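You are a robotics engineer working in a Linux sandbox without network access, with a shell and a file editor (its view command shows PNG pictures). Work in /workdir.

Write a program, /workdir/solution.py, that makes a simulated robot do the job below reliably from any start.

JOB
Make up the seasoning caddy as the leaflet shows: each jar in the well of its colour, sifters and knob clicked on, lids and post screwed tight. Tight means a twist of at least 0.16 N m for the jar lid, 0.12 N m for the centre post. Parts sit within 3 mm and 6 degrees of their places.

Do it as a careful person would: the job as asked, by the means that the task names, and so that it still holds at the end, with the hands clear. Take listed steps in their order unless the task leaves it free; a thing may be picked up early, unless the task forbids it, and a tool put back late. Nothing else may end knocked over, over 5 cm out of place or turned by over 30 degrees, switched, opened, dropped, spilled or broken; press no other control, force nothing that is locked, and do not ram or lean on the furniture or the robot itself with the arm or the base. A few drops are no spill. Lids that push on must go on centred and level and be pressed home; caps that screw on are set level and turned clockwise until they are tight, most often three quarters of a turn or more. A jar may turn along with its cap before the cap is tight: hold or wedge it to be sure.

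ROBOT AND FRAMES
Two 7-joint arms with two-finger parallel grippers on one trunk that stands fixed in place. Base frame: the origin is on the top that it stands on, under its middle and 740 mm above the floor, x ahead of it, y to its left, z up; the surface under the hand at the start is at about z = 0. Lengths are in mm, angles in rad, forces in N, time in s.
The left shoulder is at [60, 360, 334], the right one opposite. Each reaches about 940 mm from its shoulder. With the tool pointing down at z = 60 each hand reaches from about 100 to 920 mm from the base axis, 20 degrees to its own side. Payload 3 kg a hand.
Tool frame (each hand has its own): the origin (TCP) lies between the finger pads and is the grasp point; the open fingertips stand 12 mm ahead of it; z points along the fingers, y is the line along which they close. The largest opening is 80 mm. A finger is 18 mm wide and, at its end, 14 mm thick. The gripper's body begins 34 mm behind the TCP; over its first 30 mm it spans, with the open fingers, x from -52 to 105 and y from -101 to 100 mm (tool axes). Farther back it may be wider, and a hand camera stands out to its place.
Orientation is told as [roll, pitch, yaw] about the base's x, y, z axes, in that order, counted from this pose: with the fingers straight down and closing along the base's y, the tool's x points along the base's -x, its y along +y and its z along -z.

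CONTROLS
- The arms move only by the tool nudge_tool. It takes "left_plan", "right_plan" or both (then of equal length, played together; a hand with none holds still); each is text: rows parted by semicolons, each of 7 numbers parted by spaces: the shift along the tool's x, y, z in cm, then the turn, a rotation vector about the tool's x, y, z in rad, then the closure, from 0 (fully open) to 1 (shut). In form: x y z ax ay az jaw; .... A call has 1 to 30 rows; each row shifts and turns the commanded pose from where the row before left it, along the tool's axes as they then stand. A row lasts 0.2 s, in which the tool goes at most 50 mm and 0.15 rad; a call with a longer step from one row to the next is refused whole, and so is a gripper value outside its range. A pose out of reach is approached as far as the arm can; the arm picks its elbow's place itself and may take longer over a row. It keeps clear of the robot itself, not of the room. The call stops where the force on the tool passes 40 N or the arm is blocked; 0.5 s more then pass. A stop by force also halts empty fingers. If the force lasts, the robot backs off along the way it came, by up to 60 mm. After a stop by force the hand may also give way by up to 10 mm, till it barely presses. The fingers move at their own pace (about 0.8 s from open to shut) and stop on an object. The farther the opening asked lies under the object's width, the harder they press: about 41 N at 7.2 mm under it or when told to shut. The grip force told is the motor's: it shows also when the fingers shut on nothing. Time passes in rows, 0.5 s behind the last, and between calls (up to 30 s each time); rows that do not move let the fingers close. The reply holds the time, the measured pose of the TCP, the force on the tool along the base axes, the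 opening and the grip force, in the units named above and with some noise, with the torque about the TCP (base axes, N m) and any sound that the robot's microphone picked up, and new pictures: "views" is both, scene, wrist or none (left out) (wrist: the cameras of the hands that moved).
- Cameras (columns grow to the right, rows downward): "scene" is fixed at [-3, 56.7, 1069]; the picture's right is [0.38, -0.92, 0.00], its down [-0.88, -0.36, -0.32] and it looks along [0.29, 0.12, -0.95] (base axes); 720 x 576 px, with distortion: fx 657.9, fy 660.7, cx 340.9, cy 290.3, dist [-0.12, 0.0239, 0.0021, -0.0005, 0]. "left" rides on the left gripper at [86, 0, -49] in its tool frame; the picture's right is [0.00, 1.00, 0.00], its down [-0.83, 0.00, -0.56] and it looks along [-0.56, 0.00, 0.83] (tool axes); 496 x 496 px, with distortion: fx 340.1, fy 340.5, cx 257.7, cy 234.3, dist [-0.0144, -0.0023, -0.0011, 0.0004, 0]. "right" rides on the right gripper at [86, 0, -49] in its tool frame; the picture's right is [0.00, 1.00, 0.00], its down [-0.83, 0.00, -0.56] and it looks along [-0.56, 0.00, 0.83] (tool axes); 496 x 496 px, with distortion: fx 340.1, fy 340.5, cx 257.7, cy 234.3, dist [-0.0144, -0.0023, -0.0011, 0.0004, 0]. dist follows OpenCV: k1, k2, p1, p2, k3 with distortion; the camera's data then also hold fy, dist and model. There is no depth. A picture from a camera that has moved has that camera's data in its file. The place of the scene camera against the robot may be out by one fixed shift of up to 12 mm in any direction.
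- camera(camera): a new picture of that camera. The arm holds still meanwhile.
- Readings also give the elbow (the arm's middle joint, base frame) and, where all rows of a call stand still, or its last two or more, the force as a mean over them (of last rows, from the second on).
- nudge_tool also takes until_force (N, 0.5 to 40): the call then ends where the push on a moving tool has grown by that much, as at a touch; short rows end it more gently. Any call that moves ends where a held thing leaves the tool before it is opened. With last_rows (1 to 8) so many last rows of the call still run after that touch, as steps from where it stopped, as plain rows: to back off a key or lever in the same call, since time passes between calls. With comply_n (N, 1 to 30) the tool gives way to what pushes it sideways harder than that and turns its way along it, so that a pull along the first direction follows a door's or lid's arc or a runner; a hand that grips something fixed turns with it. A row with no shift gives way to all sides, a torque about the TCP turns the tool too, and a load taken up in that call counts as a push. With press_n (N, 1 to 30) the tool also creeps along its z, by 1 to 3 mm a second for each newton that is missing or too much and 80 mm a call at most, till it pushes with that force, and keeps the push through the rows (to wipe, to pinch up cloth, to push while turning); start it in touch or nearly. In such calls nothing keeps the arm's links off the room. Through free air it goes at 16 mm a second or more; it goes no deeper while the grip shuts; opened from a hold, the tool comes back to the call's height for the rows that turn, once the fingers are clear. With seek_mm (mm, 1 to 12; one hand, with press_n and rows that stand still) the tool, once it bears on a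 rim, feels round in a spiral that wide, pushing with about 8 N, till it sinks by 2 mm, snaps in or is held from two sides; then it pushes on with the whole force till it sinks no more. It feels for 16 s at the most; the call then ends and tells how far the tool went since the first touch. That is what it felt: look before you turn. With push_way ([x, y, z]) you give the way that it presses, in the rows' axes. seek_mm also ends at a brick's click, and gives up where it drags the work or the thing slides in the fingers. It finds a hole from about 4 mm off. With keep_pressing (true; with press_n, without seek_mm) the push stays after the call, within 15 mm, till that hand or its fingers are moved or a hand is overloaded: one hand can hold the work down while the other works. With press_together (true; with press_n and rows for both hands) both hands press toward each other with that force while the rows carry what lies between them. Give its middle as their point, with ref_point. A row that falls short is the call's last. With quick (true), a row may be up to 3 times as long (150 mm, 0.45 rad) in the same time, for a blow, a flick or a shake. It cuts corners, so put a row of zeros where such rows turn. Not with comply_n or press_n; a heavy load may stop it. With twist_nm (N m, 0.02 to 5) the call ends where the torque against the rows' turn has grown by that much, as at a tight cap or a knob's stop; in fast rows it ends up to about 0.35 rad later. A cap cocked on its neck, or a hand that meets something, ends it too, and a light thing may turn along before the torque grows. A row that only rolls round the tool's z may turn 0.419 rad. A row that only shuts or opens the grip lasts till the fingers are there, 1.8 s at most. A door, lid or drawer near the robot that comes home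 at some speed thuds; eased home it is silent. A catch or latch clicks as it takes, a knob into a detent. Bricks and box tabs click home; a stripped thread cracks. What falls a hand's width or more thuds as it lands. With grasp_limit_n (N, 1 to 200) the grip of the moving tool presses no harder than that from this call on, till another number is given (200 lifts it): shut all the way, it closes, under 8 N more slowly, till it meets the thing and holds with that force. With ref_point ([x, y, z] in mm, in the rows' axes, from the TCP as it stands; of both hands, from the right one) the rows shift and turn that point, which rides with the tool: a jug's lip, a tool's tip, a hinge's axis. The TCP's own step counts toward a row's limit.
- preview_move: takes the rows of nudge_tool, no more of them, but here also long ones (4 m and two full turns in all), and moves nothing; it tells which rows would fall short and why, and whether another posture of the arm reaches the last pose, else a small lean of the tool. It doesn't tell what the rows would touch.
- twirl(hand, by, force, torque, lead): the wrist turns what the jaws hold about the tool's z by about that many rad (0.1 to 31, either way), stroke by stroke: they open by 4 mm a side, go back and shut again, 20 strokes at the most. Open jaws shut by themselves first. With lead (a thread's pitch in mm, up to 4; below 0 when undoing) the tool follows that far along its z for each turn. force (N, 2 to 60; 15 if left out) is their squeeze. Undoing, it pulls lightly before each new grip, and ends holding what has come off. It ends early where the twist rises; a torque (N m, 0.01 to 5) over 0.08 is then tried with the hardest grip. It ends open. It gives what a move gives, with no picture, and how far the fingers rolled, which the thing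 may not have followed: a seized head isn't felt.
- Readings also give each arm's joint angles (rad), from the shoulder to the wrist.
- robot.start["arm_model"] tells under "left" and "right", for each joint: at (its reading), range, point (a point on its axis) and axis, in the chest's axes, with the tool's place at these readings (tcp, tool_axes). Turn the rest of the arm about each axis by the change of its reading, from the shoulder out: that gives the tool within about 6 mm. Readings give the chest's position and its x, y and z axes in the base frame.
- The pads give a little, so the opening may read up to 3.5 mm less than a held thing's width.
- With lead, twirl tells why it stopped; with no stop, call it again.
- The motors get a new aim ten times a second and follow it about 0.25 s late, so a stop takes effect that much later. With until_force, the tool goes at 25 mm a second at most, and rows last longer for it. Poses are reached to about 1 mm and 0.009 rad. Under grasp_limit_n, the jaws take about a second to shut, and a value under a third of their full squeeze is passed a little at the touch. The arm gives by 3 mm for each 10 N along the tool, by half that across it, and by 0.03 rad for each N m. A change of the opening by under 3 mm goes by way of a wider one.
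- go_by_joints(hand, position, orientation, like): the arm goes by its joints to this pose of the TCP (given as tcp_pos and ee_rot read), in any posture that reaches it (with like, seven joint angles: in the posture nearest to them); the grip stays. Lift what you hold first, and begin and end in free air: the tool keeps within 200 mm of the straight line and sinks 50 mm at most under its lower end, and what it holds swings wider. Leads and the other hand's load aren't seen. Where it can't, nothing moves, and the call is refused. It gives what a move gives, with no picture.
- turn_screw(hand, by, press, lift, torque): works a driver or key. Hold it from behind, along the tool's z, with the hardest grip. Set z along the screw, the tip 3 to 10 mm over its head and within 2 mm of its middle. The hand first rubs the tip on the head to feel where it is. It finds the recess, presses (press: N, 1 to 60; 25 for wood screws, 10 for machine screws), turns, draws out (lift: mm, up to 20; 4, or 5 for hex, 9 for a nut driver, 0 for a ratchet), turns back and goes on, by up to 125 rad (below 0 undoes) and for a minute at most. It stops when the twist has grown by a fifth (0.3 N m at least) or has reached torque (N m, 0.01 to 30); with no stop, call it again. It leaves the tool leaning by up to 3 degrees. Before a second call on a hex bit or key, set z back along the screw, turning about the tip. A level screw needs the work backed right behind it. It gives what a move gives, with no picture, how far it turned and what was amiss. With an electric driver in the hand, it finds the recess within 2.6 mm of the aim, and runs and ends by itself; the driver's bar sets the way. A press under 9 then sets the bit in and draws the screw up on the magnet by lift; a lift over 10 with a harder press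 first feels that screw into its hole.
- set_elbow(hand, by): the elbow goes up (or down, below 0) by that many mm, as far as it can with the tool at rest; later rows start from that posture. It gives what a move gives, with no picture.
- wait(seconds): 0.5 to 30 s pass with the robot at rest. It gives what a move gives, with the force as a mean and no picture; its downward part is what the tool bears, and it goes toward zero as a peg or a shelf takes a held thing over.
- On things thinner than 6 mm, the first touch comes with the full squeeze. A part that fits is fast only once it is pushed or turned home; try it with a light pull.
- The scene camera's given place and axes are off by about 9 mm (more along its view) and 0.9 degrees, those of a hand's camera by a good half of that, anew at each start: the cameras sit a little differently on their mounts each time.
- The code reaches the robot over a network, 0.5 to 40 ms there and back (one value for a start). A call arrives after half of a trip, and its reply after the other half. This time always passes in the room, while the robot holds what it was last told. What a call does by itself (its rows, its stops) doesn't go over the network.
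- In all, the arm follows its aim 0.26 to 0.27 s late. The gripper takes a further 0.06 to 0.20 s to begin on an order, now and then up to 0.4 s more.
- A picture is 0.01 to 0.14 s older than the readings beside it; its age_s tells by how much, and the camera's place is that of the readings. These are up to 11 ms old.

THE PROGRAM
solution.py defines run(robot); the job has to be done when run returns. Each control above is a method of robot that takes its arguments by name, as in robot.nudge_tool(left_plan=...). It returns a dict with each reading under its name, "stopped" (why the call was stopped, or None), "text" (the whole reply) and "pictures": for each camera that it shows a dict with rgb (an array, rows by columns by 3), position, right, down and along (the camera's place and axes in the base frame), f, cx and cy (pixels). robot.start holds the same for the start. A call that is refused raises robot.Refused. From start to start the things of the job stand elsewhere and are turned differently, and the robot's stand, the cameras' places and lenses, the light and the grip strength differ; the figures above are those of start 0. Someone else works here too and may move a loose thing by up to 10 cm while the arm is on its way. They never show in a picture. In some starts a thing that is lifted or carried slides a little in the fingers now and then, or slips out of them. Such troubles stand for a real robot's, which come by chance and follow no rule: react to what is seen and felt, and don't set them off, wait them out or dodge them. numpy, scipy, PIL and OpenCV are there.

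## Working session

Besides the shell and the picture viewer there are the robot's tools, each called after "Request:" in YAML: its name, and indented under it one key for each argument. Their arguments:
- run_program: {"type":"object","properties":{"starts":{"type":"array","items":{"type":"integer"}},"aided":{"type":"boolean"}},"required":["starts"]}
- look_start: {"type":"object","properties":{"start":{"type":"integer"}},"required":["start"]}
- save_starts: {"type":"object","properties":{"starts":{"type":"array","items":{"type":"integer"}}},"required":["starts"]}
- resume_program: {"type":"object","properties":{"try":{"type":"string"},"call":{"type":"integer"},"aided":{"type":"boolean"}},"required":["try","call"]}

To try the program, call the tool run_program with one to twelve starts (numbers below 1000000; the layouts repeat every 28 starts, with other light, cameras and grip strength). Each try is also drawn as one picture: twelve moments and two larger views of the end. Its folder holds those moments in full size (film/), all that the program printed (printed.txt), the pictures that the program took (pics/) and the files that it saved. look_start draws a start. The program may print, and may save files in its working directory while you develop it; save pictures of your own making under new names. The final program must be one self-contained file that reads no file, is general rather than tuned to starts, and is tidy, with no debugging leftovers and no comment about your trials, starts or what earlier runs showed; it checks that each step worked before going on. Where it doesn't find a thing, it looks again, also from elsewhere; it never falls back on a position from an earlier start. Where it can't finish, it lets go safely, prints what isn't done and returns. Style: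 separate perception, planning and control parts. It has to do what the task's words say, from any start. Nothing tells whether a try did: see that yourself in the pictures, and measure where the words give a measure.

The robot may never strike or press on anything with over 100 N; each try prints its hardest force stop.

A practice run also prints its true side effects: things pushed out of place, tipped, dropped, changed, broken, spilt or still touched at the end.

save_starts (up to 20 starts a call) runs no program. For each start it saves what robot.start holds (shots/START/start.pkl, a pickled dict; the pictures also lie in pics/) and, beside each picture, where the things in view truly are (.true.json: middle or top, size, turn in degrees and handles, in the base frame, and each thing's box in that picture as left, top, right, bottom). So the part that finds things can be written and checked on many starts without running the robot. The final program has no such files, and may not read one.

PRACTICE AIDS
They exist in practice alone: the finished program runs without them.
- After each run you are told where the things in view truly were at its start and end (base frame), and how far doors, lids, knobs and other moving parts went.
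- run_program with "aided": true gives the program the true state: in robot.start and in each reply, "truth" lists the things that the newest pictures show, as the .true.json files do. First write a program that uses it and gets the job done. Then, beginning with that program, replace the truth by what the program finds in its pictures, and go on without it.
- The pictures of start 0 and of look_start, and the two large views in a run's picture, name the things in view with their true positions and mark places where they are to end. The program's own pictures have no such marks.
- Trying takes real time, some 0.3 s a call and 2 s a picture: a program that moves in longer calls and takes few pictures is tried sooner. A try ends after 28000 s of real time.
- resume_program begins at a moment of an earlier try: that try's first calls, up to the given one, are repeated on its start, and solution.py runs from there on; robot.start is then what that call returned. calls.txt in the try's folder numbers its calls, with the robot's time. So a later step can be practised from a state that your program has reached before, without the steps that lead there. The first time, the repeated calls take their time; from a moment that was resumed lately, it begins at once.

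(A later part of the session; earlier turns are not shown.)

```bash
cd /workdir && cat lg.sh; ./lg.sh 046_start159 585 640 230
```

```text
#!/bin/sh
# lg.sh run from to : log lines between two call numbers
awk -v a=$2 -v b=$3 '{ if ($1 ~ /^#/) n=substr($1,2)+0; if (n>=a && n<=b) print }' /workdir/runs/$1/log.txt | sed 's/ head pan, tilt: [^]]*]//; s/ stops so far: [0-9]*, the hardest at [0-9]* N//; s/cpu 0\.[0-9]//; s/, /,/g; s/-0\.0\([],]\)/0\1/g; s/\([[,]\)0\.0\([],]\)/\10\2/g' | cut -c1-${4:-200}
  #585 1257.2 go_by r  p=[309.7,10.3,181.7] e=[0,-0.4,3.14] F=[0.3,-0.2,-0.5] T=[-0.04,0,-0.03] op=21.4 
  #586 camera right 
HELD post support [0.85] best 0.85 change [ 2.   0.  -0.9  0.  -1.2 -0. ] given  seen 
CONFIRM caddy True grades [0.26,0.52] moved [-0.1 -0.   0. ] at [309.9  10.1  20. ] err [-0.1  0.1 -0. ] tilt 0:0
  #587 1258.4 go_by r  p=[307.7,10.7,174.7] e=[0,-0.38,-3.14] F=[0.6,-0.4,0.1] T=[0.01,-0.01,0.04] op=21.4 
  #588 1259.2 go_by r  p=[307.8,10.5,174.7] e=[0,-0.38,-3.14] F=[0.2,0.6,-0.1] T=[0.01,0.03,0.02] op=21.4 
  #589 1262.9 nudge22 r {'until_force': 5} p=[308.2,9.2,144.1] e=[0,-0.38,-3.14] F=[0.5,1.0,0] T=[0.02,-0.08,-0.01] op=21.4  stopped in row 16 (right hand): force changed; the commanded pose now lies on the row's li
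LOWERED to [ 0.3 -0.5  0.7]
  #590 1267.7 nudge20 r {'twist_nm': 0.162,'press_n': 4} p=[308.0,10.2,143.3] e=[0,-0.38,1.14] F=[-1.8,-4.7,-0.3] T=[-0.17,0.16,0.04] op=21.4 
STROKE post False turned 2.00
  #591 1269.6 nudge1 r  p=[307.9,10.2,143.2] e=[0,-0.38,1.14] F=[0.4,0.2,0.1] T=[0.01,0.01,-0.03] op=41.0 
  #592 1275.1 nudge25 r  p=[313.1,11.2,142.9] e=[0,-0.38,-2.24] F=[0,0.7,0.6] T=[-0.02,0.01,-0.01] op=41.0 
  #593 1276.0 go_by r  p=[309.7,10.3,142.7] e=[0,-0.4,-2.24] F=[0,0.1,-0.5] T=[0,-0.01,0] op=41.0 
  #594 1277.1 nudge1 r  p=[309.2,10.9,142.9] e=[0,-0.4,-2.24] F=[-0.7,1.5,1.0] T=[0,0.11,-0.03] op=21.2 
  #595 1283.6 nudge29 r {'twist_nm': 0.162,'press_n': 4} p=[309.8,8.6,142.6] e=[0,-0.4,1.14] F=[-8.3,-0.4,3.8] T=[-0.24,0.14,0.02] op=21.3 
STROKE post False turned 4.90
  #596 1286.2 nudge1 r  p=[309.9,8.1,142.6] e=[0,-0.4,1.14] F=[-0.2,0.2,0.3] T=[0.01,-0.02,-0.02] op=41.4 
  #597 1291.8 nudge25 r  p=[311.7,11.2,143.9] e=[0.01,-0.4,-2.25] F=[-0.8,-0.7,-0.3] T=[0.01,-0.01,-0.01] op=41.4 
  #598 1292.6 go_by r  p=[309.6,10.6,142.3] e=[0,-0.4,-2.24] F=[0.7,0.2,0.4] T=[0.01,0.01,-0.02] op=41.4 
  #599 1293.8 nudge1 r  p=[310.5,10.2,142.1] e=[0,-0.4,-2.24] F=[0.8,-1.3,0.4] T=[-0.02,0.01,-0.03] op=21.1 
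  #600 1300.3 nudge29 r {'twist_nm': 0.162,'press_n': 4} p=[310.0,9.4,141.9] e=[0,-0.4,1.14] F=[-1.8,-3.8,9.6] T=[-0.23,0.34,-0.01] op=21.1 
STROKE post False turned 7.81
  #601 1301.9 nudge11 r {'twist_nm': 0.162,'press_n': 4} p=[309.1,8.3,139.0] e=[0.02,-0.4,0.81] F=[0.6,0,-6.2] T=[-0.06,0.02,0.02] op=21.0  stopped in row 5 (right hand): force passed its limit at 46 N (the readings are from after
  #602 1303.3 nudge1 r  p=[309.5,8.6,139.9] e=[0.02,-0.4,0.81] F=[-0.3,-0.3,-0.3] T=[-0.01,0.04,0.02] op=36.0 
  #603 1304.4 nudge5 r  p=[307.2,4.3,154.6] e=[0.03,-0.41,0.81] F=[0.1,-1.1,-0.3] T=[-0.02,-0.01,0.01] op=36.0  right hand out of reach,approached as far as the arm can: row 2 (row 2: the arm can't tak
RECOVER the right arm fell short of its aim
ADVANCE post at call 603
  #604 1307.3 nudge1 l  p=[379.3,476.1,469.6] e=[0,0,0.35] F=[0.4,0,0.7] T=[0,0.02,0.03] op=36.7 cpu 1.7
  #605 1311.5 go_by r  p=[387.8,40.1,320.0] e=[0.66,-0.65,-0.18] F=[0.8,0.1,0] T=[0,0.0,0.02] op=36.0 cpu 2.8
  #606 1313.7 go_by r  p=[558.8,-130.3,368.7] e=[0.76,-0.48,-0.4] F=[0.7,0.3,0.1] T=[-0.05,-0.04,-0.02] op=36.0 
  #607 1315.8 go_by r  p=[578.0,-398.8,424.8] e=[0.69,-0.41,-0.59] F=[-0.4,-1.1,-0.4] T=[-0.01,-0.01,0.03] op=36.0 
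  #608 1318.1 go_by r  p=[409.1,-633.9,452.5] e=[0.4,-0.28,-0.86] F=[0.2,0.1,-0.2] T=[-0.02,-0.02,-0.01] op=36.0 
  #609 1320.2 go_by r  p=[118.5,-695.0,470.1] e=[0,0,-1.4] F=[0.1,0.1,-0.9] T=[-0.01,0.03,0.02] op=36.0 
  #610 1322.0 go_by l  p=[455.6,236.8,336.8] e=[0.02,-0.01,0.04] F=[-0.4,0.7,-0.5] T=[0,0.01,-0.02] op=36.7 
  #611 1323.7 go_by l  p=[309.7,9.9,196.9] e=[0,0.0,-0.26] F=[-0.5,0.7,0.2] T=[-0.01,0,-0.02] op=36.7 
  #612 camera left 
CONFIRM post True grades [0.52] moved [ 0.1  2.3 -0. ] at [310.   12.4  97.8] 
  #613 1327.6 nudge16 l {'until_force': 5} p=[310.0,12.2,140.5] e=[0,0.0,-0.26] F=[-0.1,-0.3,-0.7] T=[0.02,0.01,-0.04] op=36.7 
  #614 1328.4 go_by l  p=[310.0,12.0,141.3] e=[0,0,-0.26] F=[0.2,-0.5,0] T=[-0.03,0,0.02] op=36.7 
  #615 1329.4 nudge1 l  p=[310.1,12.2,141.3] e=[0,0,-0.26] F=[0.4,0.4,-0.1] T=[-0.02,-0.02,-0.03] op=21.4 
  #616 1335.9 nudge29 l {'twist_nm': 0.162,'press_n': 4} p=[310.5,12.2,140.9] e=[0,0,3.12] F=[-1.8,0.3,3.3] T=[-0.01,0.02,-0.01] op=21.4 
STROKE post False turned 11.03
  #617 1339.2 nudge13 l {'twist_nm': 0.162,'press_n': 4} p=[310.1,12.0,140.7] e=[0,0,1.82] F=[2.5,0.2,3.2] T=[0.03,0.05,0.02] op=21.4 
STROKE post False turned 12.33
  #618 1340.5 nudge1 l  p=[309.2,11.7,139.5] e=[0,0,1.82] F=[-0.3,0.8,-0.6] T=[-0.01,0.04,-0.02] op=41.3 
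  #619 1342.7 nudge8 l  p=[309.7,11.4,138.8] e=[0.01,0,-1.55] F=[0.2,-0.4,0.3] T=[-0.01,-0.01,0.02] op=41.3 
  #620 1343.5 go_by l  p=[309.4,12.4,141.3] e=[0,0,-1.56] F=[-0.3,0.3,-0.1] T=[0.02,0,0.02] op=41.3 
  #621 1344.7 nudge1 l  p=[309.9,12.4,141.2] e=[0,0,-1.56] F=[0.6,0.1,0.5] T=[-0.03,-0.01,-0.01] op=20.9 
  #622 1351.1 nudge29 l {'twist_nm': 0.162,'press_n': 4} p=[310.1,11.8,140.6] e=[0,0,1.82] F=[1.6,1.7,2.9] T=[-0.03,0,0.02] op=20.9 
STROKE post False turned 15.23
  #623 1352.2 nudge1 l  p=[310.0,11.8,138.9] e=[0,0,1.82] F=[-0.8,0.2,0] T=[-0.02,-0.01,-0.02] op=41.2 
  #624 1354.4 nudge8 l  p=[309.9,12.1,139.0] e=[0,0.0,-1.55] F=[0,0.3,-0.2] T=[0.02,0.01,0.02] op=41.2 
  #625 1355.2 go_by l  p=[309.8,12.3,140.3] e=[0,0,-1.57] F=[-0.6,-0.7,0] T=[0.02,-0.02,0] op=41.2 
  #626 1356.3 nudge1 l  p=[309.8,12.3,140.2] e=[0,0,-1.56] F=[1.8,-0.1,0.2] T=[-0.01,0.01,0.01] op=21.1 
  #627 1362.4 nudge27 l {'twist_nm': 0.152,'press_n': 4} p=[310.1,12.0,139.8] e=[0,0,2.1] F=[-0.7,0.7,3.0] T=[-0.02,0.02,-0.03] op=21.1 
STROKE post False turned 17.85
  #628 1363.5 nudge1 l  p=[310.1,12.1,138.1] e=[0,0,2.1] F=[0.3,0.3,0.6] T=[0.01,0.01,0.02] op=41.1 
  #629 1365.7 nudge8 l  p=[308.6,12.4,138.5] e=[0,0,-1.27] F=[0.7,0.2,-0.3] T=[-0.01,0.03,0] op=41.1 
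  #630 1366.5 go_by l  p=[310.2,12.3,139.8] e=[0,0,-1.28] F=[0.9,0.3,0.4] T=[0.01,0,-0.02] op=41.1 
  #631 1367.7 nudge1 l  p=[310.1,12.3,139.8] e=[0,0,-1.29] F=[-0.1,0.2,0.7] T=[0.03,-0.01,0.01] op=21.2 
  #632 1374.3 nudge30 l {'twist_nm': 0.26,'press_n': 4} p=[310.2,12.1,139.7] e=[0,0.0,-1.74] F=[-1.3,1.2,3.9] T=[0.03,0,-0.03] op=21.2 
STROKE post False turned 18.30
  #633 1381.2 nudge30 l {'twist_nm': 0.27,'press_n': 4} p=[310.1,12.1,139.7] e=[0,0.0,-2.18] F=[-0.8,0.1,2.9] T=[0,-0.01,0.07] op=21.2 
STROKE post False turned 18.75
  #634 1390.3 nudge30 l {'twist_nm': 0.2,'press_n': 4} p=[310.0,12.1,139.6] e=[0,0,-2.6] F=[0.4,-0.1,0.8] T=[0.04,-0.02,0.02] op=21.2  stopped in row 29 (left hand): the torque grew by the amount asked; the commanded pose is 
STROKE post True turned 19.16
  #635 1391.3 nudge1 l  p=[309.9,12.2,139.5] e=[0,0,-2.6] F=[-0.1,-0.4,0.7] T=[-0.01,-0.01,-0.01] op=36.2 
  #636 1392.8 nudge5 l  p=[311.6,14.3,193.5] e=[0,0,-2.6] F=[0.2,0.3,0.7] T=[0.03,0.01,0.02] op=36.2 
ADVANCE knob at call 636
MOVE knob right from [126.8 132.6  14.5] to seat [310.   12.4 153.3] cost 4.6
  #637 1397.6 nudge1 r  p=[118.9,-694.8,470.0] e=[0,0.0,-1.4] F=[-0.5,-0.5,-0.6] T=[-0.02,-0.02,0.01] op=52.1 cpu 3.8
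  #638 1400.8 go_by l  p=[379.1,476.5,470.0] e=[0,0,0.35] F=[-0.4,0.6,0.4] T=[-0.03,-0.01,-0.02] op=36.2 
  #639 1403.1 go_by r  p=[119.0,-694.4,575.2] e=[0,0,-1.4] F=[-0.9,-0.3,0.4] T=[0.02,0.04,0.01] op=52.1 
  #640 1405.8 go_by r  p=[460.9,-565.0,439.9] e=[-0.09,0.08,0.16] F=[-0.3,0.7,-0.3] T=[-0.02,-0.02,0.01] op=52.1 
```

```bash
cd /workdir && cat src/s6_skills.py
```

```text
# ======================================================================================================
# Control: travelling and looking
# ======================================================================================================

CRUISE, BLIND_CRUISE = 120.0, 300.0         # how high the hand and its load travel, after and before the survey
SEARCH_ORDER = [colour + " jar" for colour in COLOURS] + ["post", "knob", "lid", "sifter"]


class Missing(Trouble):
    """A part is not where it was believed to be."""

    def __init__(self, part):
        super().__init__(f"the {part.name} is not where it was")
        self.part = part


class Stuck(Missing):
    """No hand can get at a part where it is believed to be."""

    def __str__(self):
        return f"the {self.part.name} cannot be brought to its place"


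class Dropped(Trouble):
    """A part has left the fingers about this place."""

    def __init__(self, part, spot):
        super().__init__(f"the {part.name} slipped out of the fingers")
        self.spot = spot


@dataclass(eq=False)
class Load:
    """A part in a hand; poses are in the tool frame."""
    hand: str
    part: Part
    pose: np.ndarray
    looks_like: np.ndarray      # its pose as the hand's camera made it out
    last_felt: np.ndarray       # where (base frame) the fingers last felt it
    sag: float = 0.0            # how much lower it may hang than it seems to

    @property
    def grasp(self):
        tool = inverse(self.pose)
        return Grasp(tool[2, 3], np.arctan2(-tool[0, 2], -tool[2, 2]), tool[0, 3])

    def balls(self):
        return carry_balls(self.pose, self.part.shape.balls)


class Scout:
    """Moves the arms through the room, one at a time, and finds things with their cameras."""

    def __init__(self, robot):
        self.rig, self.rng = Rig(robot), np.random.default_rng(0)
        self.scene = Scene(np.concatenate([self.rig.balls(hand) for hand in HANDS]), self.rng)
        self.planner = Planner(self.scene, self.rig.joints)
        pictures = robot.start["pictures"]
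        self.cameras = {hand: Camera(inverse(self.rig.tool(hand)) @ given_pose(pictures[hand])) for hand in HANDS}
        self.survey_views = [self.view(hand, pictures[hand]) for hand in HANDS]
        self.cruise, self.parked, self.load = BLIND_CRUISE, set(), None
        self.bumps = {hand: [] for hand in HANDS}       # postures in which an arm has met something unknown
        self.last_seen = {}                             # about where a part of some name went missing

    def forget(self, part, spot):
        """Notes that a part has to be sought, near a spot first."""
        self.scene.parts = [other for other in self.scene.parts if other is not part]
        self.last_seen[part.name] = spot

    def view(self, hand, picture=None):
        """A picture of a hand's camera, with what the robot itself and the leaflets hide in it."""
        view = View(picture or self.rig.picture(hand), self.cameras[hand], self.rig.tool(hand))
        fingers = self.rig.balls(hand)[-2 * len(FINGER_BALLS):] + [0, 0, 0, 2]
        links = ARMS[hand].balls(self.rig.joints(hand))[0][LINK_OF_BALL < 4]
        view.fixed_depth = view.depth_with(np.concatenate([
            fingers, links, self.rig.balls(other_hand(hand)), balls_at(STAND[::3], 10),
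            balls_at(self.scene.leaflets, 8)]))
        return view

    def check_load(self):
        load = self.load
        here = self.rig.tool(load.hand)[:3, 3]
        if not self.rig.holds(load.hand):
            raise Dropped(load.part, (load.last_felt + here) / 2)
        load.last_felt = here

    def back_off(self, hand, origin, aim):
        """Takes an arm back that has met something between two postures, and notes an obstacle there."""
        arm, here = ARMS[hand], self.rig.joints(hand)
        heading = unit((arm.tool(here + 0.05 * (aim - origin)) - arm.tool(here))[:3, 3])
        obstacle = place(arm.tool(here), HAND_BALLS[:, :3]) + 25 * heading
        self.scene.clutter = np.r_[self.scene.clutter, obstacle]
        self.bumps[hand].append(here)
        self.rig.glide(hand, origin)
        if sum(map(len, self.bumps.values())) > 2:
            raise Unsafe("the arms keep meeting things that were not seen")

    def travel(self, hand, goals):
        """Takes an arm to the first of these postures that it finds a way to; returns that one's index."""
        self.parked.discard(hand)
        load = self.load if self.load and self.load.hand == hand else None
        room, refused = self.planner.room(hand, other_joints=self.rig.joints(other_hand(hand))), []
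        for index, goal in [*enumerate(goals[:4])] * 2:
            way = Route(room, self.rig.joints(hand), goal, self.rig.opening(hand), load and load.balls(),
                        self.cruise, refused + self.bumps[hand], self.rng).find()
            for joints in way:
                before = self.rig.joints(hand)
                try:
                    self.rig.glide(hand, joints)
                except Refusal:
                    refused.append(joints)
                    break
                except Bump:
                    self.planner.barred[hand].append(goal)
                    self.back_off(hand, before, joints)
                    raise
                if load:
                    self.check_load()
                if joints is way[-1]:
                    return index
        self.planner.barred[hand] += list(goals[:4])
        raise Trouble(f"there is no way for the {hand} arm")

    def park(self, hand):
        if hand not in self.parked:
            self.travel(hand, plan_rest(Room(hand, self.scene.points(), self.scene.walls, None)))
            self.parked.add(hand)
            self.planner.rest[hand] = self.rig.joints(hand)

    def go(self, hand, goals):
        self.park(other_hand(hand))
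        return self.travel(hand, goals)

    def look(self, target, distances, hands=HANDS, unlike=(), **manner):
        """A view of a place from the first distance that allows one, unlike the given views; or None."""
        eyes = [view.pose[:3, 3] for view in unlike]
        for distance in distances:
            plans = {hand: plan_look(self.planner.room(hand), self.cameras[hand].mount, np.asarray(target, float),
                                     distance, self.rig.joints(hand), self.rig.opening(hand), eyes, **manner)
                     for hand in hands}
            costs = {hand: plans[hand][0][0] + (hand in self.parked) + 10 * self.cameras[hand].dazzled
                     for hand in hands if plans[hand]}
            for hand in sorted(costs, key=costs.get):
                try:
                    self.go(hand, [joints for _, joints in plans[hand]])
                    return self.view(hand)
                except Trouble:
                    continue
        return None

    def look_around(self, target, distances, count, hands=HANDS):
        """Views of a place from several sides."""
        views = []
        for _ in range(count):
            views += filter(None, [self.look(target, distances, hands, views)])
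        return views

    def scan(self, rows, distance, first_y):
        """Views of the whole table from above; each hand works outwards as far as it sees the table go on."""
        views = []
        for hand, side in zip(HANDS, (1, -1)):
            for step in range(5):
                y = first_y + side * 250 * (step + (side > 0))
                _, left, right = self.scene.table.extent()
                if step and not right + 100 < y < left - 30:
                    break
                for x in rows[::(-1) ** step]:
                    views += filter(None, [self.look([x, y, 0], [distance], [hand], floor=self.cruise, steep=2.5)])
                self.scene.map_table(self.survey_views + views)
        self.survey_views += views
        return views

    def survey(self):
        """Maps the table, finds the parts and learns how the cameras sit."""
        for hand, side in (("right", -1), ("left", 1)):
            self.park(other_hand(hand))
            tools = shift([360, side * 330, 430]) @ rot_z(side * np.array([1.2, 1.0, 1.4])) @ TOOL_DOWN
            costs, postures = self.planner.room(hand).best_postures(tools)
            self.go(hand, postures[np.isfinite(costs)])
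            self.survey_views.append(self.view(hand))
            self.scene.map_table(self.survey_views)
        self.scan((450, 170), 470, 0)
        views = self.survey_views
        align_cameras(views, list(self.cameras.values()))
        self.scene.map_table(views)
        self.scene.map_leaflets(views)
        if not self.scene.find_caddy(views) and not self.scene.find_caddy(self.scan((310,), 400, -125)):
            raise Trouble("the caddy is nowhere to be seen")
        for name in SEARCH_ORDER:
            self.scene.find(name, views, tumbled=False)
        self.scene.map_clutter(views)
        self.cruise = CRUISE
        self.parked.clear()
        self.scene.calibrate(views + self.close_views("right") + self.close_views("left"), list(self.cameras.values()))
        self.park("right")

    def close_views(self, hand):
        """Views from all round the caddy and a small part, which tell how a hand's camera sits."""
        views = self.look_around(self.scene.caddy.middle, (220, 300, 400), 3, [hand])
        small = [part for part in self.scene.parts if part.stands and part.kind in ("sifter", "lid")]
        for part in sorted(small, key=lambda part: abs(length((part.middle - SHOULDER[hand])[:2]) - 480))[:1]:
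            views += self.look_around(part.middle, (160, 220), 3, [hand])
        return views

    def search(self, name, around):
        """Looks for a lacking part near a place, from more and more sides, then all over the table."""
        if around is not None:
            views = []
            for distances in ((220, 300, 380), (220, 300, 380), (320, 400), (420, 500)):
                views += filter(None, [self.look([*around[:2], 20], distances, unlike=views)])
                if len(views) > 1 and self.scene.find(name, views, around, 60 * len(views)):
                    return
        for rows, first_y in (((330, 90), -125), ((540, 250), -60)):
            if self.scene.find(name, self.scan(rows, 400, first_y)):
                return
        raise Trouble(f"a {name} is nowhere to be seen")

    def find_caddy_again(self, reach):
        for distances in ((260, 340, 420), (400, 480)):
            views = self.look_around(self.scene.caddy.middle, distances, 2)
            if views and self.scene.refind_caddy(views, reach):
                return
        raise Trouble("the caddy is not where it was")

    def inspect(self, part):
        """Looks closely at a pile of mounted parts, and forgets from the top down those that are not there."""
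        pile = self.scene.pile(part)[-1].stack()[:-1]
        views = self.look_around(pile[0].middle, (170, 240, 320), 3)
        for other in takewhile(lambda other: len(views) > 1 and self.scene.is_gone(other, views), pile):
            self.forget(other, other.middle)


# ======================================================================================================
# Control: handling the parts
# ======================================================================================================

class Fit(NamedTuple):
    """How a kind of part goes on.  Heights count from its final place."""
    entry: float                # where it meets what it goes on
    push: float                 # the force that it gets
    rest: float = 0.0           # where a threaded part rests before it is turned
    pitch: float = 0.0
    twist: float = 0.0          # the torque (N m) that it gets


FITS = {"jar": Fit(18.0, 6), "sifter": Fit(6.5, 14), "knob": Fit(11.0, 16),
        "lid": Fit(18.6, 5, rest=5.0, pitch=4.0, twist=0.38), "post": Fit(12.0, 5, rest=3.0, pitch=1.0, twist=0.27)}


class Fitter(Scout):
    """Picks parts up and fits them."""

    def reach_for(self, part, hold, shut=False):
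        """Brings the open fingers round a part, or the shut ones to it; returns its pose, turned to suit the grasp."""
        hand, top = hold.hand, self.scene.pile(part)[-1]
        before, stood = top.pose, part.stands
        self.rig.set_opening(hand, 0 if shut else opening_for(part))
        self.go(hand, [hold.approach])
        if not self.scene.confirm(top, self.view(hand)):
            raise Missing(part)
        motion = top.pose @ inverse(before)
        tool = clear_of_floor(motion @ hold.tool, part)
        if angle_between(tool, hold.tool) > 0.13 or length((tool - hold.tool)[:3, 3]) > 12 or stood > part.stands:
            raise Trouble(f"the {part.name} lies otherwise than it seemed from afar")
        legs = [(tool @ shift(-UP * back), pace) for back, pace in ((APPROACH - 8, 4), (6, 5), (0, 2))]
        try:
            if not self.rig.sweep(hand, legs, until_force=5):
                self.rig.trim(hand, tool, 1.0)
            elif self.rig.distance(hand, tool) < 3:
                self.rig.trim(hand, self.rig.tool(hand) @ shift(-1.5 * UP))
            else:
                raise Trouble(f"the fingers met something on their way to the {part.name}")
        except Trouble:
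            part.sights = []
            self.planner.barred[hand].append(hold.joints)
            self.rig.sweep(hand, [(tool @ shift(-UP * APPROACH), 8)])
            raise
        return motion @ hold.pose

    def grip(self, hand, part, askew=False):
        self.rig.set_opening(hand, 0)
        if not self.rig.grips(hand, part.kind, askew):
            self.let_go(hand, part.kind)
            raise Missing(part)

    def let_go(self, hand, kind):
        self.rig.set_opening(hand, max(OPENING[kind], self.rig.opening(hand) + 10))
        self.rig.slide(hand, -APPROACH * self.rig.tool(hand)[:3, 2])

    def take_up(self, hand, part, pose):
        """Notes a gripped part as the load: the pads have squared it up and centred it between them."""
        tool = self.rig.tool(hand)
        pose = inverse(tool) @ pose
        pose = turned_onto(pose[:3, 1], np.array([0, 1, 0])) @ pose
        pose[1, 3] = 0
        self.scene.parts = [other for other in self.scene.parts if other is not part]
        self.load = Load(hand, part, pose, held_pose(part.name, pose, self.view(hand), tool, False), tool[:3, 3])

    def pick(self, part, hold):
        pose = self.reach_for(part, hold)
        self.grip(hold.hand, part, askew=True)
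        self.take_up(hold.hand, part, pose)
        for offset in hold.exit:
            self.rig.slide(hold.hand, offset)
        self.check_load()

    def view_past_load(self):
        """A view from the loaded hand; it also shows whether the load has slid in the fingers."""
        load = self.load
        self.check_load()
        view, tool = self.view(load.hand), self.rig.tool(load.hand)
        seen = held_pose(load.part.name, load.looks_like, view, tool)
        slide = seen @ inverse(load.looks_like)
        cloud = place(load.pose, load.part.shape.cloud)
        if length(place(slide, cloud) - cloud).max() > 1.5:
            load.pose, load.looks_like = slide @ load.pose, seen
        view.fixed_depth = view.depth_with(carry_balls(tool, load.balls()))
        return view

    def load_offset(self, pose):
        """From a pose to where the load is."""
        return (self.rig.tool(self.load.hand) @ self.load.pose - pose)[:3, 3]

    def lower(self, pose, entry, force):
        """Lowers the load till it bears with a force, gently from `entry` above a pose on."""
        load = self.load
        tool, early = pose @ inverse(load.pose), 22 if load.part.shape.height > 50 else 8
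        self.rig.trim(load.hand, shift(UP * (entry + early + load.sag)) @ tool)
        near, beyond = (shift(UP * height) @ tool for height in (entry + 3, -9))
        self.rig.sweep(load.hand, [(near, 4), (beyond, max(1.2, (entry + 12) / 16))], until_force=force)
        self.check_load()

    def leave_load(self, pose, base=None):
        part, self.load = self.load.part, None
        part.pose, part.base, part.sights = pose, base, []
        self.scene.parts.append(part)

    def set_down(self, holds=()):
        """Stands the load on a free spot of the table, or failing that leaves it there as it lay before."""
        load = self.load
        for upright in (True, False):
            holds = holds or sorted(self.planner.table_holds(load.hand, load.part, [load.grasp], upright=upright),
                                    key=lambda hold: hold.cost)
        if not holds:
            raise Trouble(f"there is no room to put the {load.part.name} down")
        pose = holds[self.go(load.hand, [hold.hover for hold in holds])].pose
        self.view_past_load()
        self.lower(pose, 4, 4)
        height = self.load_offset(pose)[2]
        if height > load.sag + 7:
            load.sag = height
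            self.scene.clutter = np.r_[self.scene.clutter, place(pose, grid([-20, 20], [-20, 20], [10]))]
            self.rig.slide(load.hand, HOVER * UP)
            raise Trouble(f"the {load.part.name} met something above the table")
        self.leave_load(at_rest(Part(load.part.name, pose)))
        self.let_go(load.hand, load.part.kind)

    def unload(self):
        """Lowers a load, if there is one, gently on to whatever is under it."""
        if load := self.load:
            self.load, lowest = None, Part(load.part.name, self.rig.tool(load.hand) @ load.pose).floor
            try:
                self.rig.slide(load.hand, -(lowest + 5) * UP, 4, until_force=4)
            finally:
                self.let_go(load.hand, load.part.kind)

    def shove(self, part, hold):
        """Drags or pushes a part over the table with the shut fingers; afterwards it has to be sought."""
        hand, rig = hold.hand, self.rig
        on_top = fingertips(hold.tool, 0)[:, 2].min() > part.middle[2] + 5
        self.reach_for(part, hold, shut=True)
        self.planner.barred[hand].append(hold.joints)
        try:
            if on_top:
                rig.slide(hand, -12 * UP, 1.5, until_force=3)
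                rig.nudge(hand, [np.eye(4)] * 6, **rig.pressing(hand, 13))
            rig.slide(hand, hold.exit[0], 4, **rig.pressing(hand, 13) if on_top else {"until_force": 12})
        finally:
            self.forget(part, part.middle + 0.7 * (rig.tool(hand) - hold.tool)[:3, 3])
            rig.slide(hand, -APPROACH * rig.tool(hand)[:3, 2], 8)

    def turn_over(self):
        """Hands a load that is held by its foot over to the other hand."""
        load = self.load
        giver, taker, part = load.hand, other_hand(load.hand), load.part
        giving, taking = self.planner.handover(giver, part.name, inverse(load.pose))
        self.go(giver, [giving])
        self.rig.set_opening(taker, OPENING[part.kind])
        self.travel(taker, [taking])
        self.view_past_load()
        pose = self.rig.tool(giver) @ load.pose @ rot_z(np.pi / 2)
        tool = pose @ grasps_of(part.name, "fitting")[0].tool
        if not self.rig.sweep(taker, [(tool @ shift(-UP * 50), 5), (tool, 4)], until_force=5):
            self.rig.set_opening(taker, 0)
        if not self.rig.grips(taker, part.kind):
            self.let_go(taker, part.kind)
            raise Trouble(f"the {taker} hand could not take the {part.name}")
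        self.let_go(giver, part.kind)
        self.take_up(taker, part, pose)

    def sight_seat(self, seat):
        """Checks the seat's place, and the load's, from above the seat."""
        view, scene = self.view_past_load(), self.scene
        if not scene.confirm(seat.base, view):
            if not scene.refind_caddy([view], 12):
                raise Missing(seat.base)
            scene.confirm(seat.base, view)

    def insert(self, pose, base):
        """Pushes the load into a pose, feeling for the way in if it bears on a rim.  Returns its pose, if it is in."""
        hand, fit = self.load.hand, FITS[self.load.part.kind]
        clicks = self.load.part.kind in ("sifter", "knob")

        def is_in():
            clicked = any("snap" in sound for sound in self.rig.sounds)
            if not clicked and self.load_offset(pose)[2] < -7:
                self.rig.slide(hand, (HOVER + 9) * UP, 6)
                raise Missing(base)
            return clicks and clicked or self.load_offset(pose)[2] < (1.5 if clicks else 3.5)

        self.rig.sounds.clear()
        self.lower(pose, fit.entry - fit.rest, fit.push)
        if is_in():
            return pose
        self.rig.feel_in(hand, max(fit.push, 10))
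        self.check_load()
        return shift(self.load_offset(pose) * [1, 1, 0]) @ pose if is_in() else None

    def mount(self, seat, holds):
        """Brings the load to its seat, fits it there and lets go."""
        hand, part, fit = self.load.hand, self.load.part, FITS[self.load.part.kind]
        offsets = [inverse(seat.pose) @ hold.pose @ shift(UP * fit.rest) for hold in holds]
        chosen = self.go(hand, [hold.hover for hold in holds])
        for _ in range(2):
            self.sight_seat(seat)
            aim = seat.pose @ offsets[chosen]
            tool = aim @ inverse(self.load.pose)
            if lean(inverse(holds[chosen].tool) @ tool) > 0.12 or not self.rig.grips(hand, part.kind):
                raise Trouble(f"the {part.name} has shifted in the fingers")
            pose = self.insert(aim, seat.base)
            if pose is not None:
                self.leave_load(pose, seat.base)
                part.turned, part.slack = 0.0, fit.pitch > 0
                return self.screw(hand, part) if part.slack else self.let_go(hand, part.kind)
            self.rig.slide(hand, UP * max(HOVER - fit.rest - self.load_offset(aim)[2], 10), 6)
        raise Trouble(f"the {part.name} does not go on")

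    def grip_anew(self, hand, part, way):
        """Opens the fingers, turns as far as can be about a part on its thread, and grips it again."""
        angle, (_, tilt, yaw) = way * self.planner.free_turn(hand, part, way), angles_of(self.rig.tool(hand))
        grasp = min(grasps_of(part.name, "fitting"), key=lambda grasp: abs(grasp.tilt - tilt))
        self.rig.set_opening(hand, OPENING[part.kind] + 5)
        if grasp.tilt:
            self.rig.turn(hand, part.middle, angle, 0.12)
        else:
            self.rig.roll(hand, -angle)
        self.rig.trim(hand, shift(part.pose[:3, 3]) @ rot_z(yaw + angle) @ grasp.tool, 0.8)
        self.rig.set_opening(hand, 0)
        if not self.rig.grips(hand, part.kind):
            raise Missing(part)

    def stroke(self, hand, part, angle, pace, limit=None):
        """Turns a part on its thread by up to an angle, clockwise if below 0.  Tells whether the twist met a limit."""
        way, fit, rig = np.sign(angle), FITS[part.kind], self.rig
        if self.planner.free_turn(hand, part, way) < min(abs(angle), 0.5):
            self.grip_anew(hand, part, -way)
        angle, before = way * min(abs(angle), self.planner.free_turn(hand, part, way)), rig.tool(hand)
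        options = {"twist_nm": max(limit - rig.torque(hand), 0.1), "press_n": 4} if limit else {}
        stop = rig.turn(hand, part.middle, angle, pace, **options) if abs(angle) > 0.15 else "no room"
        made = -way * angle_between(before, rig.tool(hand))
        sunk = np.clip(np.array([part.turned, part.turned + made]) * fit.pitch / TURN, 0, fit.rest)
        part.pose, part.turned = shift(UP * (sunk[0] - sunk[1])) @ part.pose, part.turned + made
        if "torque" in stop or limit and rig.torque(hand) > limit:
            return True
        if stop or abs(made) < 0.1:
            self.planner.barred[hand].append(rig.joints(hand))
            raise Trouble(f"the {hand} hand cannot turn the {part.name} on from there")
        return False

    def screw(self, hand, part):
        """Turns a gripped part clockwise, briskly at first and slowly at the end, till it is tight; then lets go."""
        fit, resisted = FITS[part.kind], False
        full = fit.rest / fit.pitch * TURN
        try:
            while part.slack and part.turned < 2 * full:
                if not resisted and part.turned < full - 1.4:
                    resisted = self.stroke(hand, part, part.turned - full + 1, 0.1, 0.6 * fit.twist)
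                elif not self.stroke(hand, part, -0.45, 0.015, fit.twist):
                    resisted = False
                elif part.turned > 0.8 * full:
                    part.slack = False
                else:
                    break
            if part.slack:
                self.take_off(hand, part)
                raise Trouble(f"the {part.name} did not sit right on its thread")
        finally:
            if not self.load:
                self.let_go(hand, part.kind)

    def take_off(self, hand, part):
        """Unscrews a gripped part and lifts it; it is the load again if it has come free."""
        part.turned = min(part.turned, 1.2 * FITS[part.kind].rest / FITS[part.kind].pitch * TURN)
        while part.turned > -0.8:
            self.stroke(hand, part, max(part.turned, 0) + 1.2, 0.1)
        tool = self.rig.tool(hand)
        if self.rig.slide(hand, HOVER * UP, 3, until_force=6):
            self.rig.sweep(hand, [(tool, 3)], until_force=8)
        else:
            part.base, part.slack = None, False
            self.take_up(hand, part, shift(HOVER * UP + part.pose[:3, 3]) @ rot_z(angles_of(tool)[2]))

    def tighten(self, part):
        """Takes hold of a part that was left slack on its thread, and screws it on."""
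        hold = cheapest([hold for hand in HANDS for hold in self.planner.picks(hand, part, "fitting", part.stack())])
        if not hold:
            raise Trouble(f"the slack {part.name} is out of reach")
        self.reach_for(part, hold)
        self.grip(hold.hand, part)
        self.screw(hold.hand, part)

    def move_caddy(self, jar, hold, motions):
        """Drags the caddy over the table by a jar in its well."""
        hand = hold.hand
        self.reach_for(jar, hold)
        self.grip(hand, jar)
        start = self.rig.tool(hand)
        tools = np.concatenate([[start], shift(2 * UP) @ motions @ start])
        try:
            self.rig.sweep(hand, [(tool, 10.5) for tool in tools[1:]])
        finally:
            moved = self.rig.tool(hand) @ inverse(start) @ self.scene.caddy.pose
            yaw = np.arctan2(moved[1, 0], moved[0, 0])
            self.scene.move(self.scene.caddy, shift(moved[:3, 3] * [1, 1, 0]) @ rot_z(yaw))
            self.let_go(hand, "jar")
        self.find_caddy_again(24)
```

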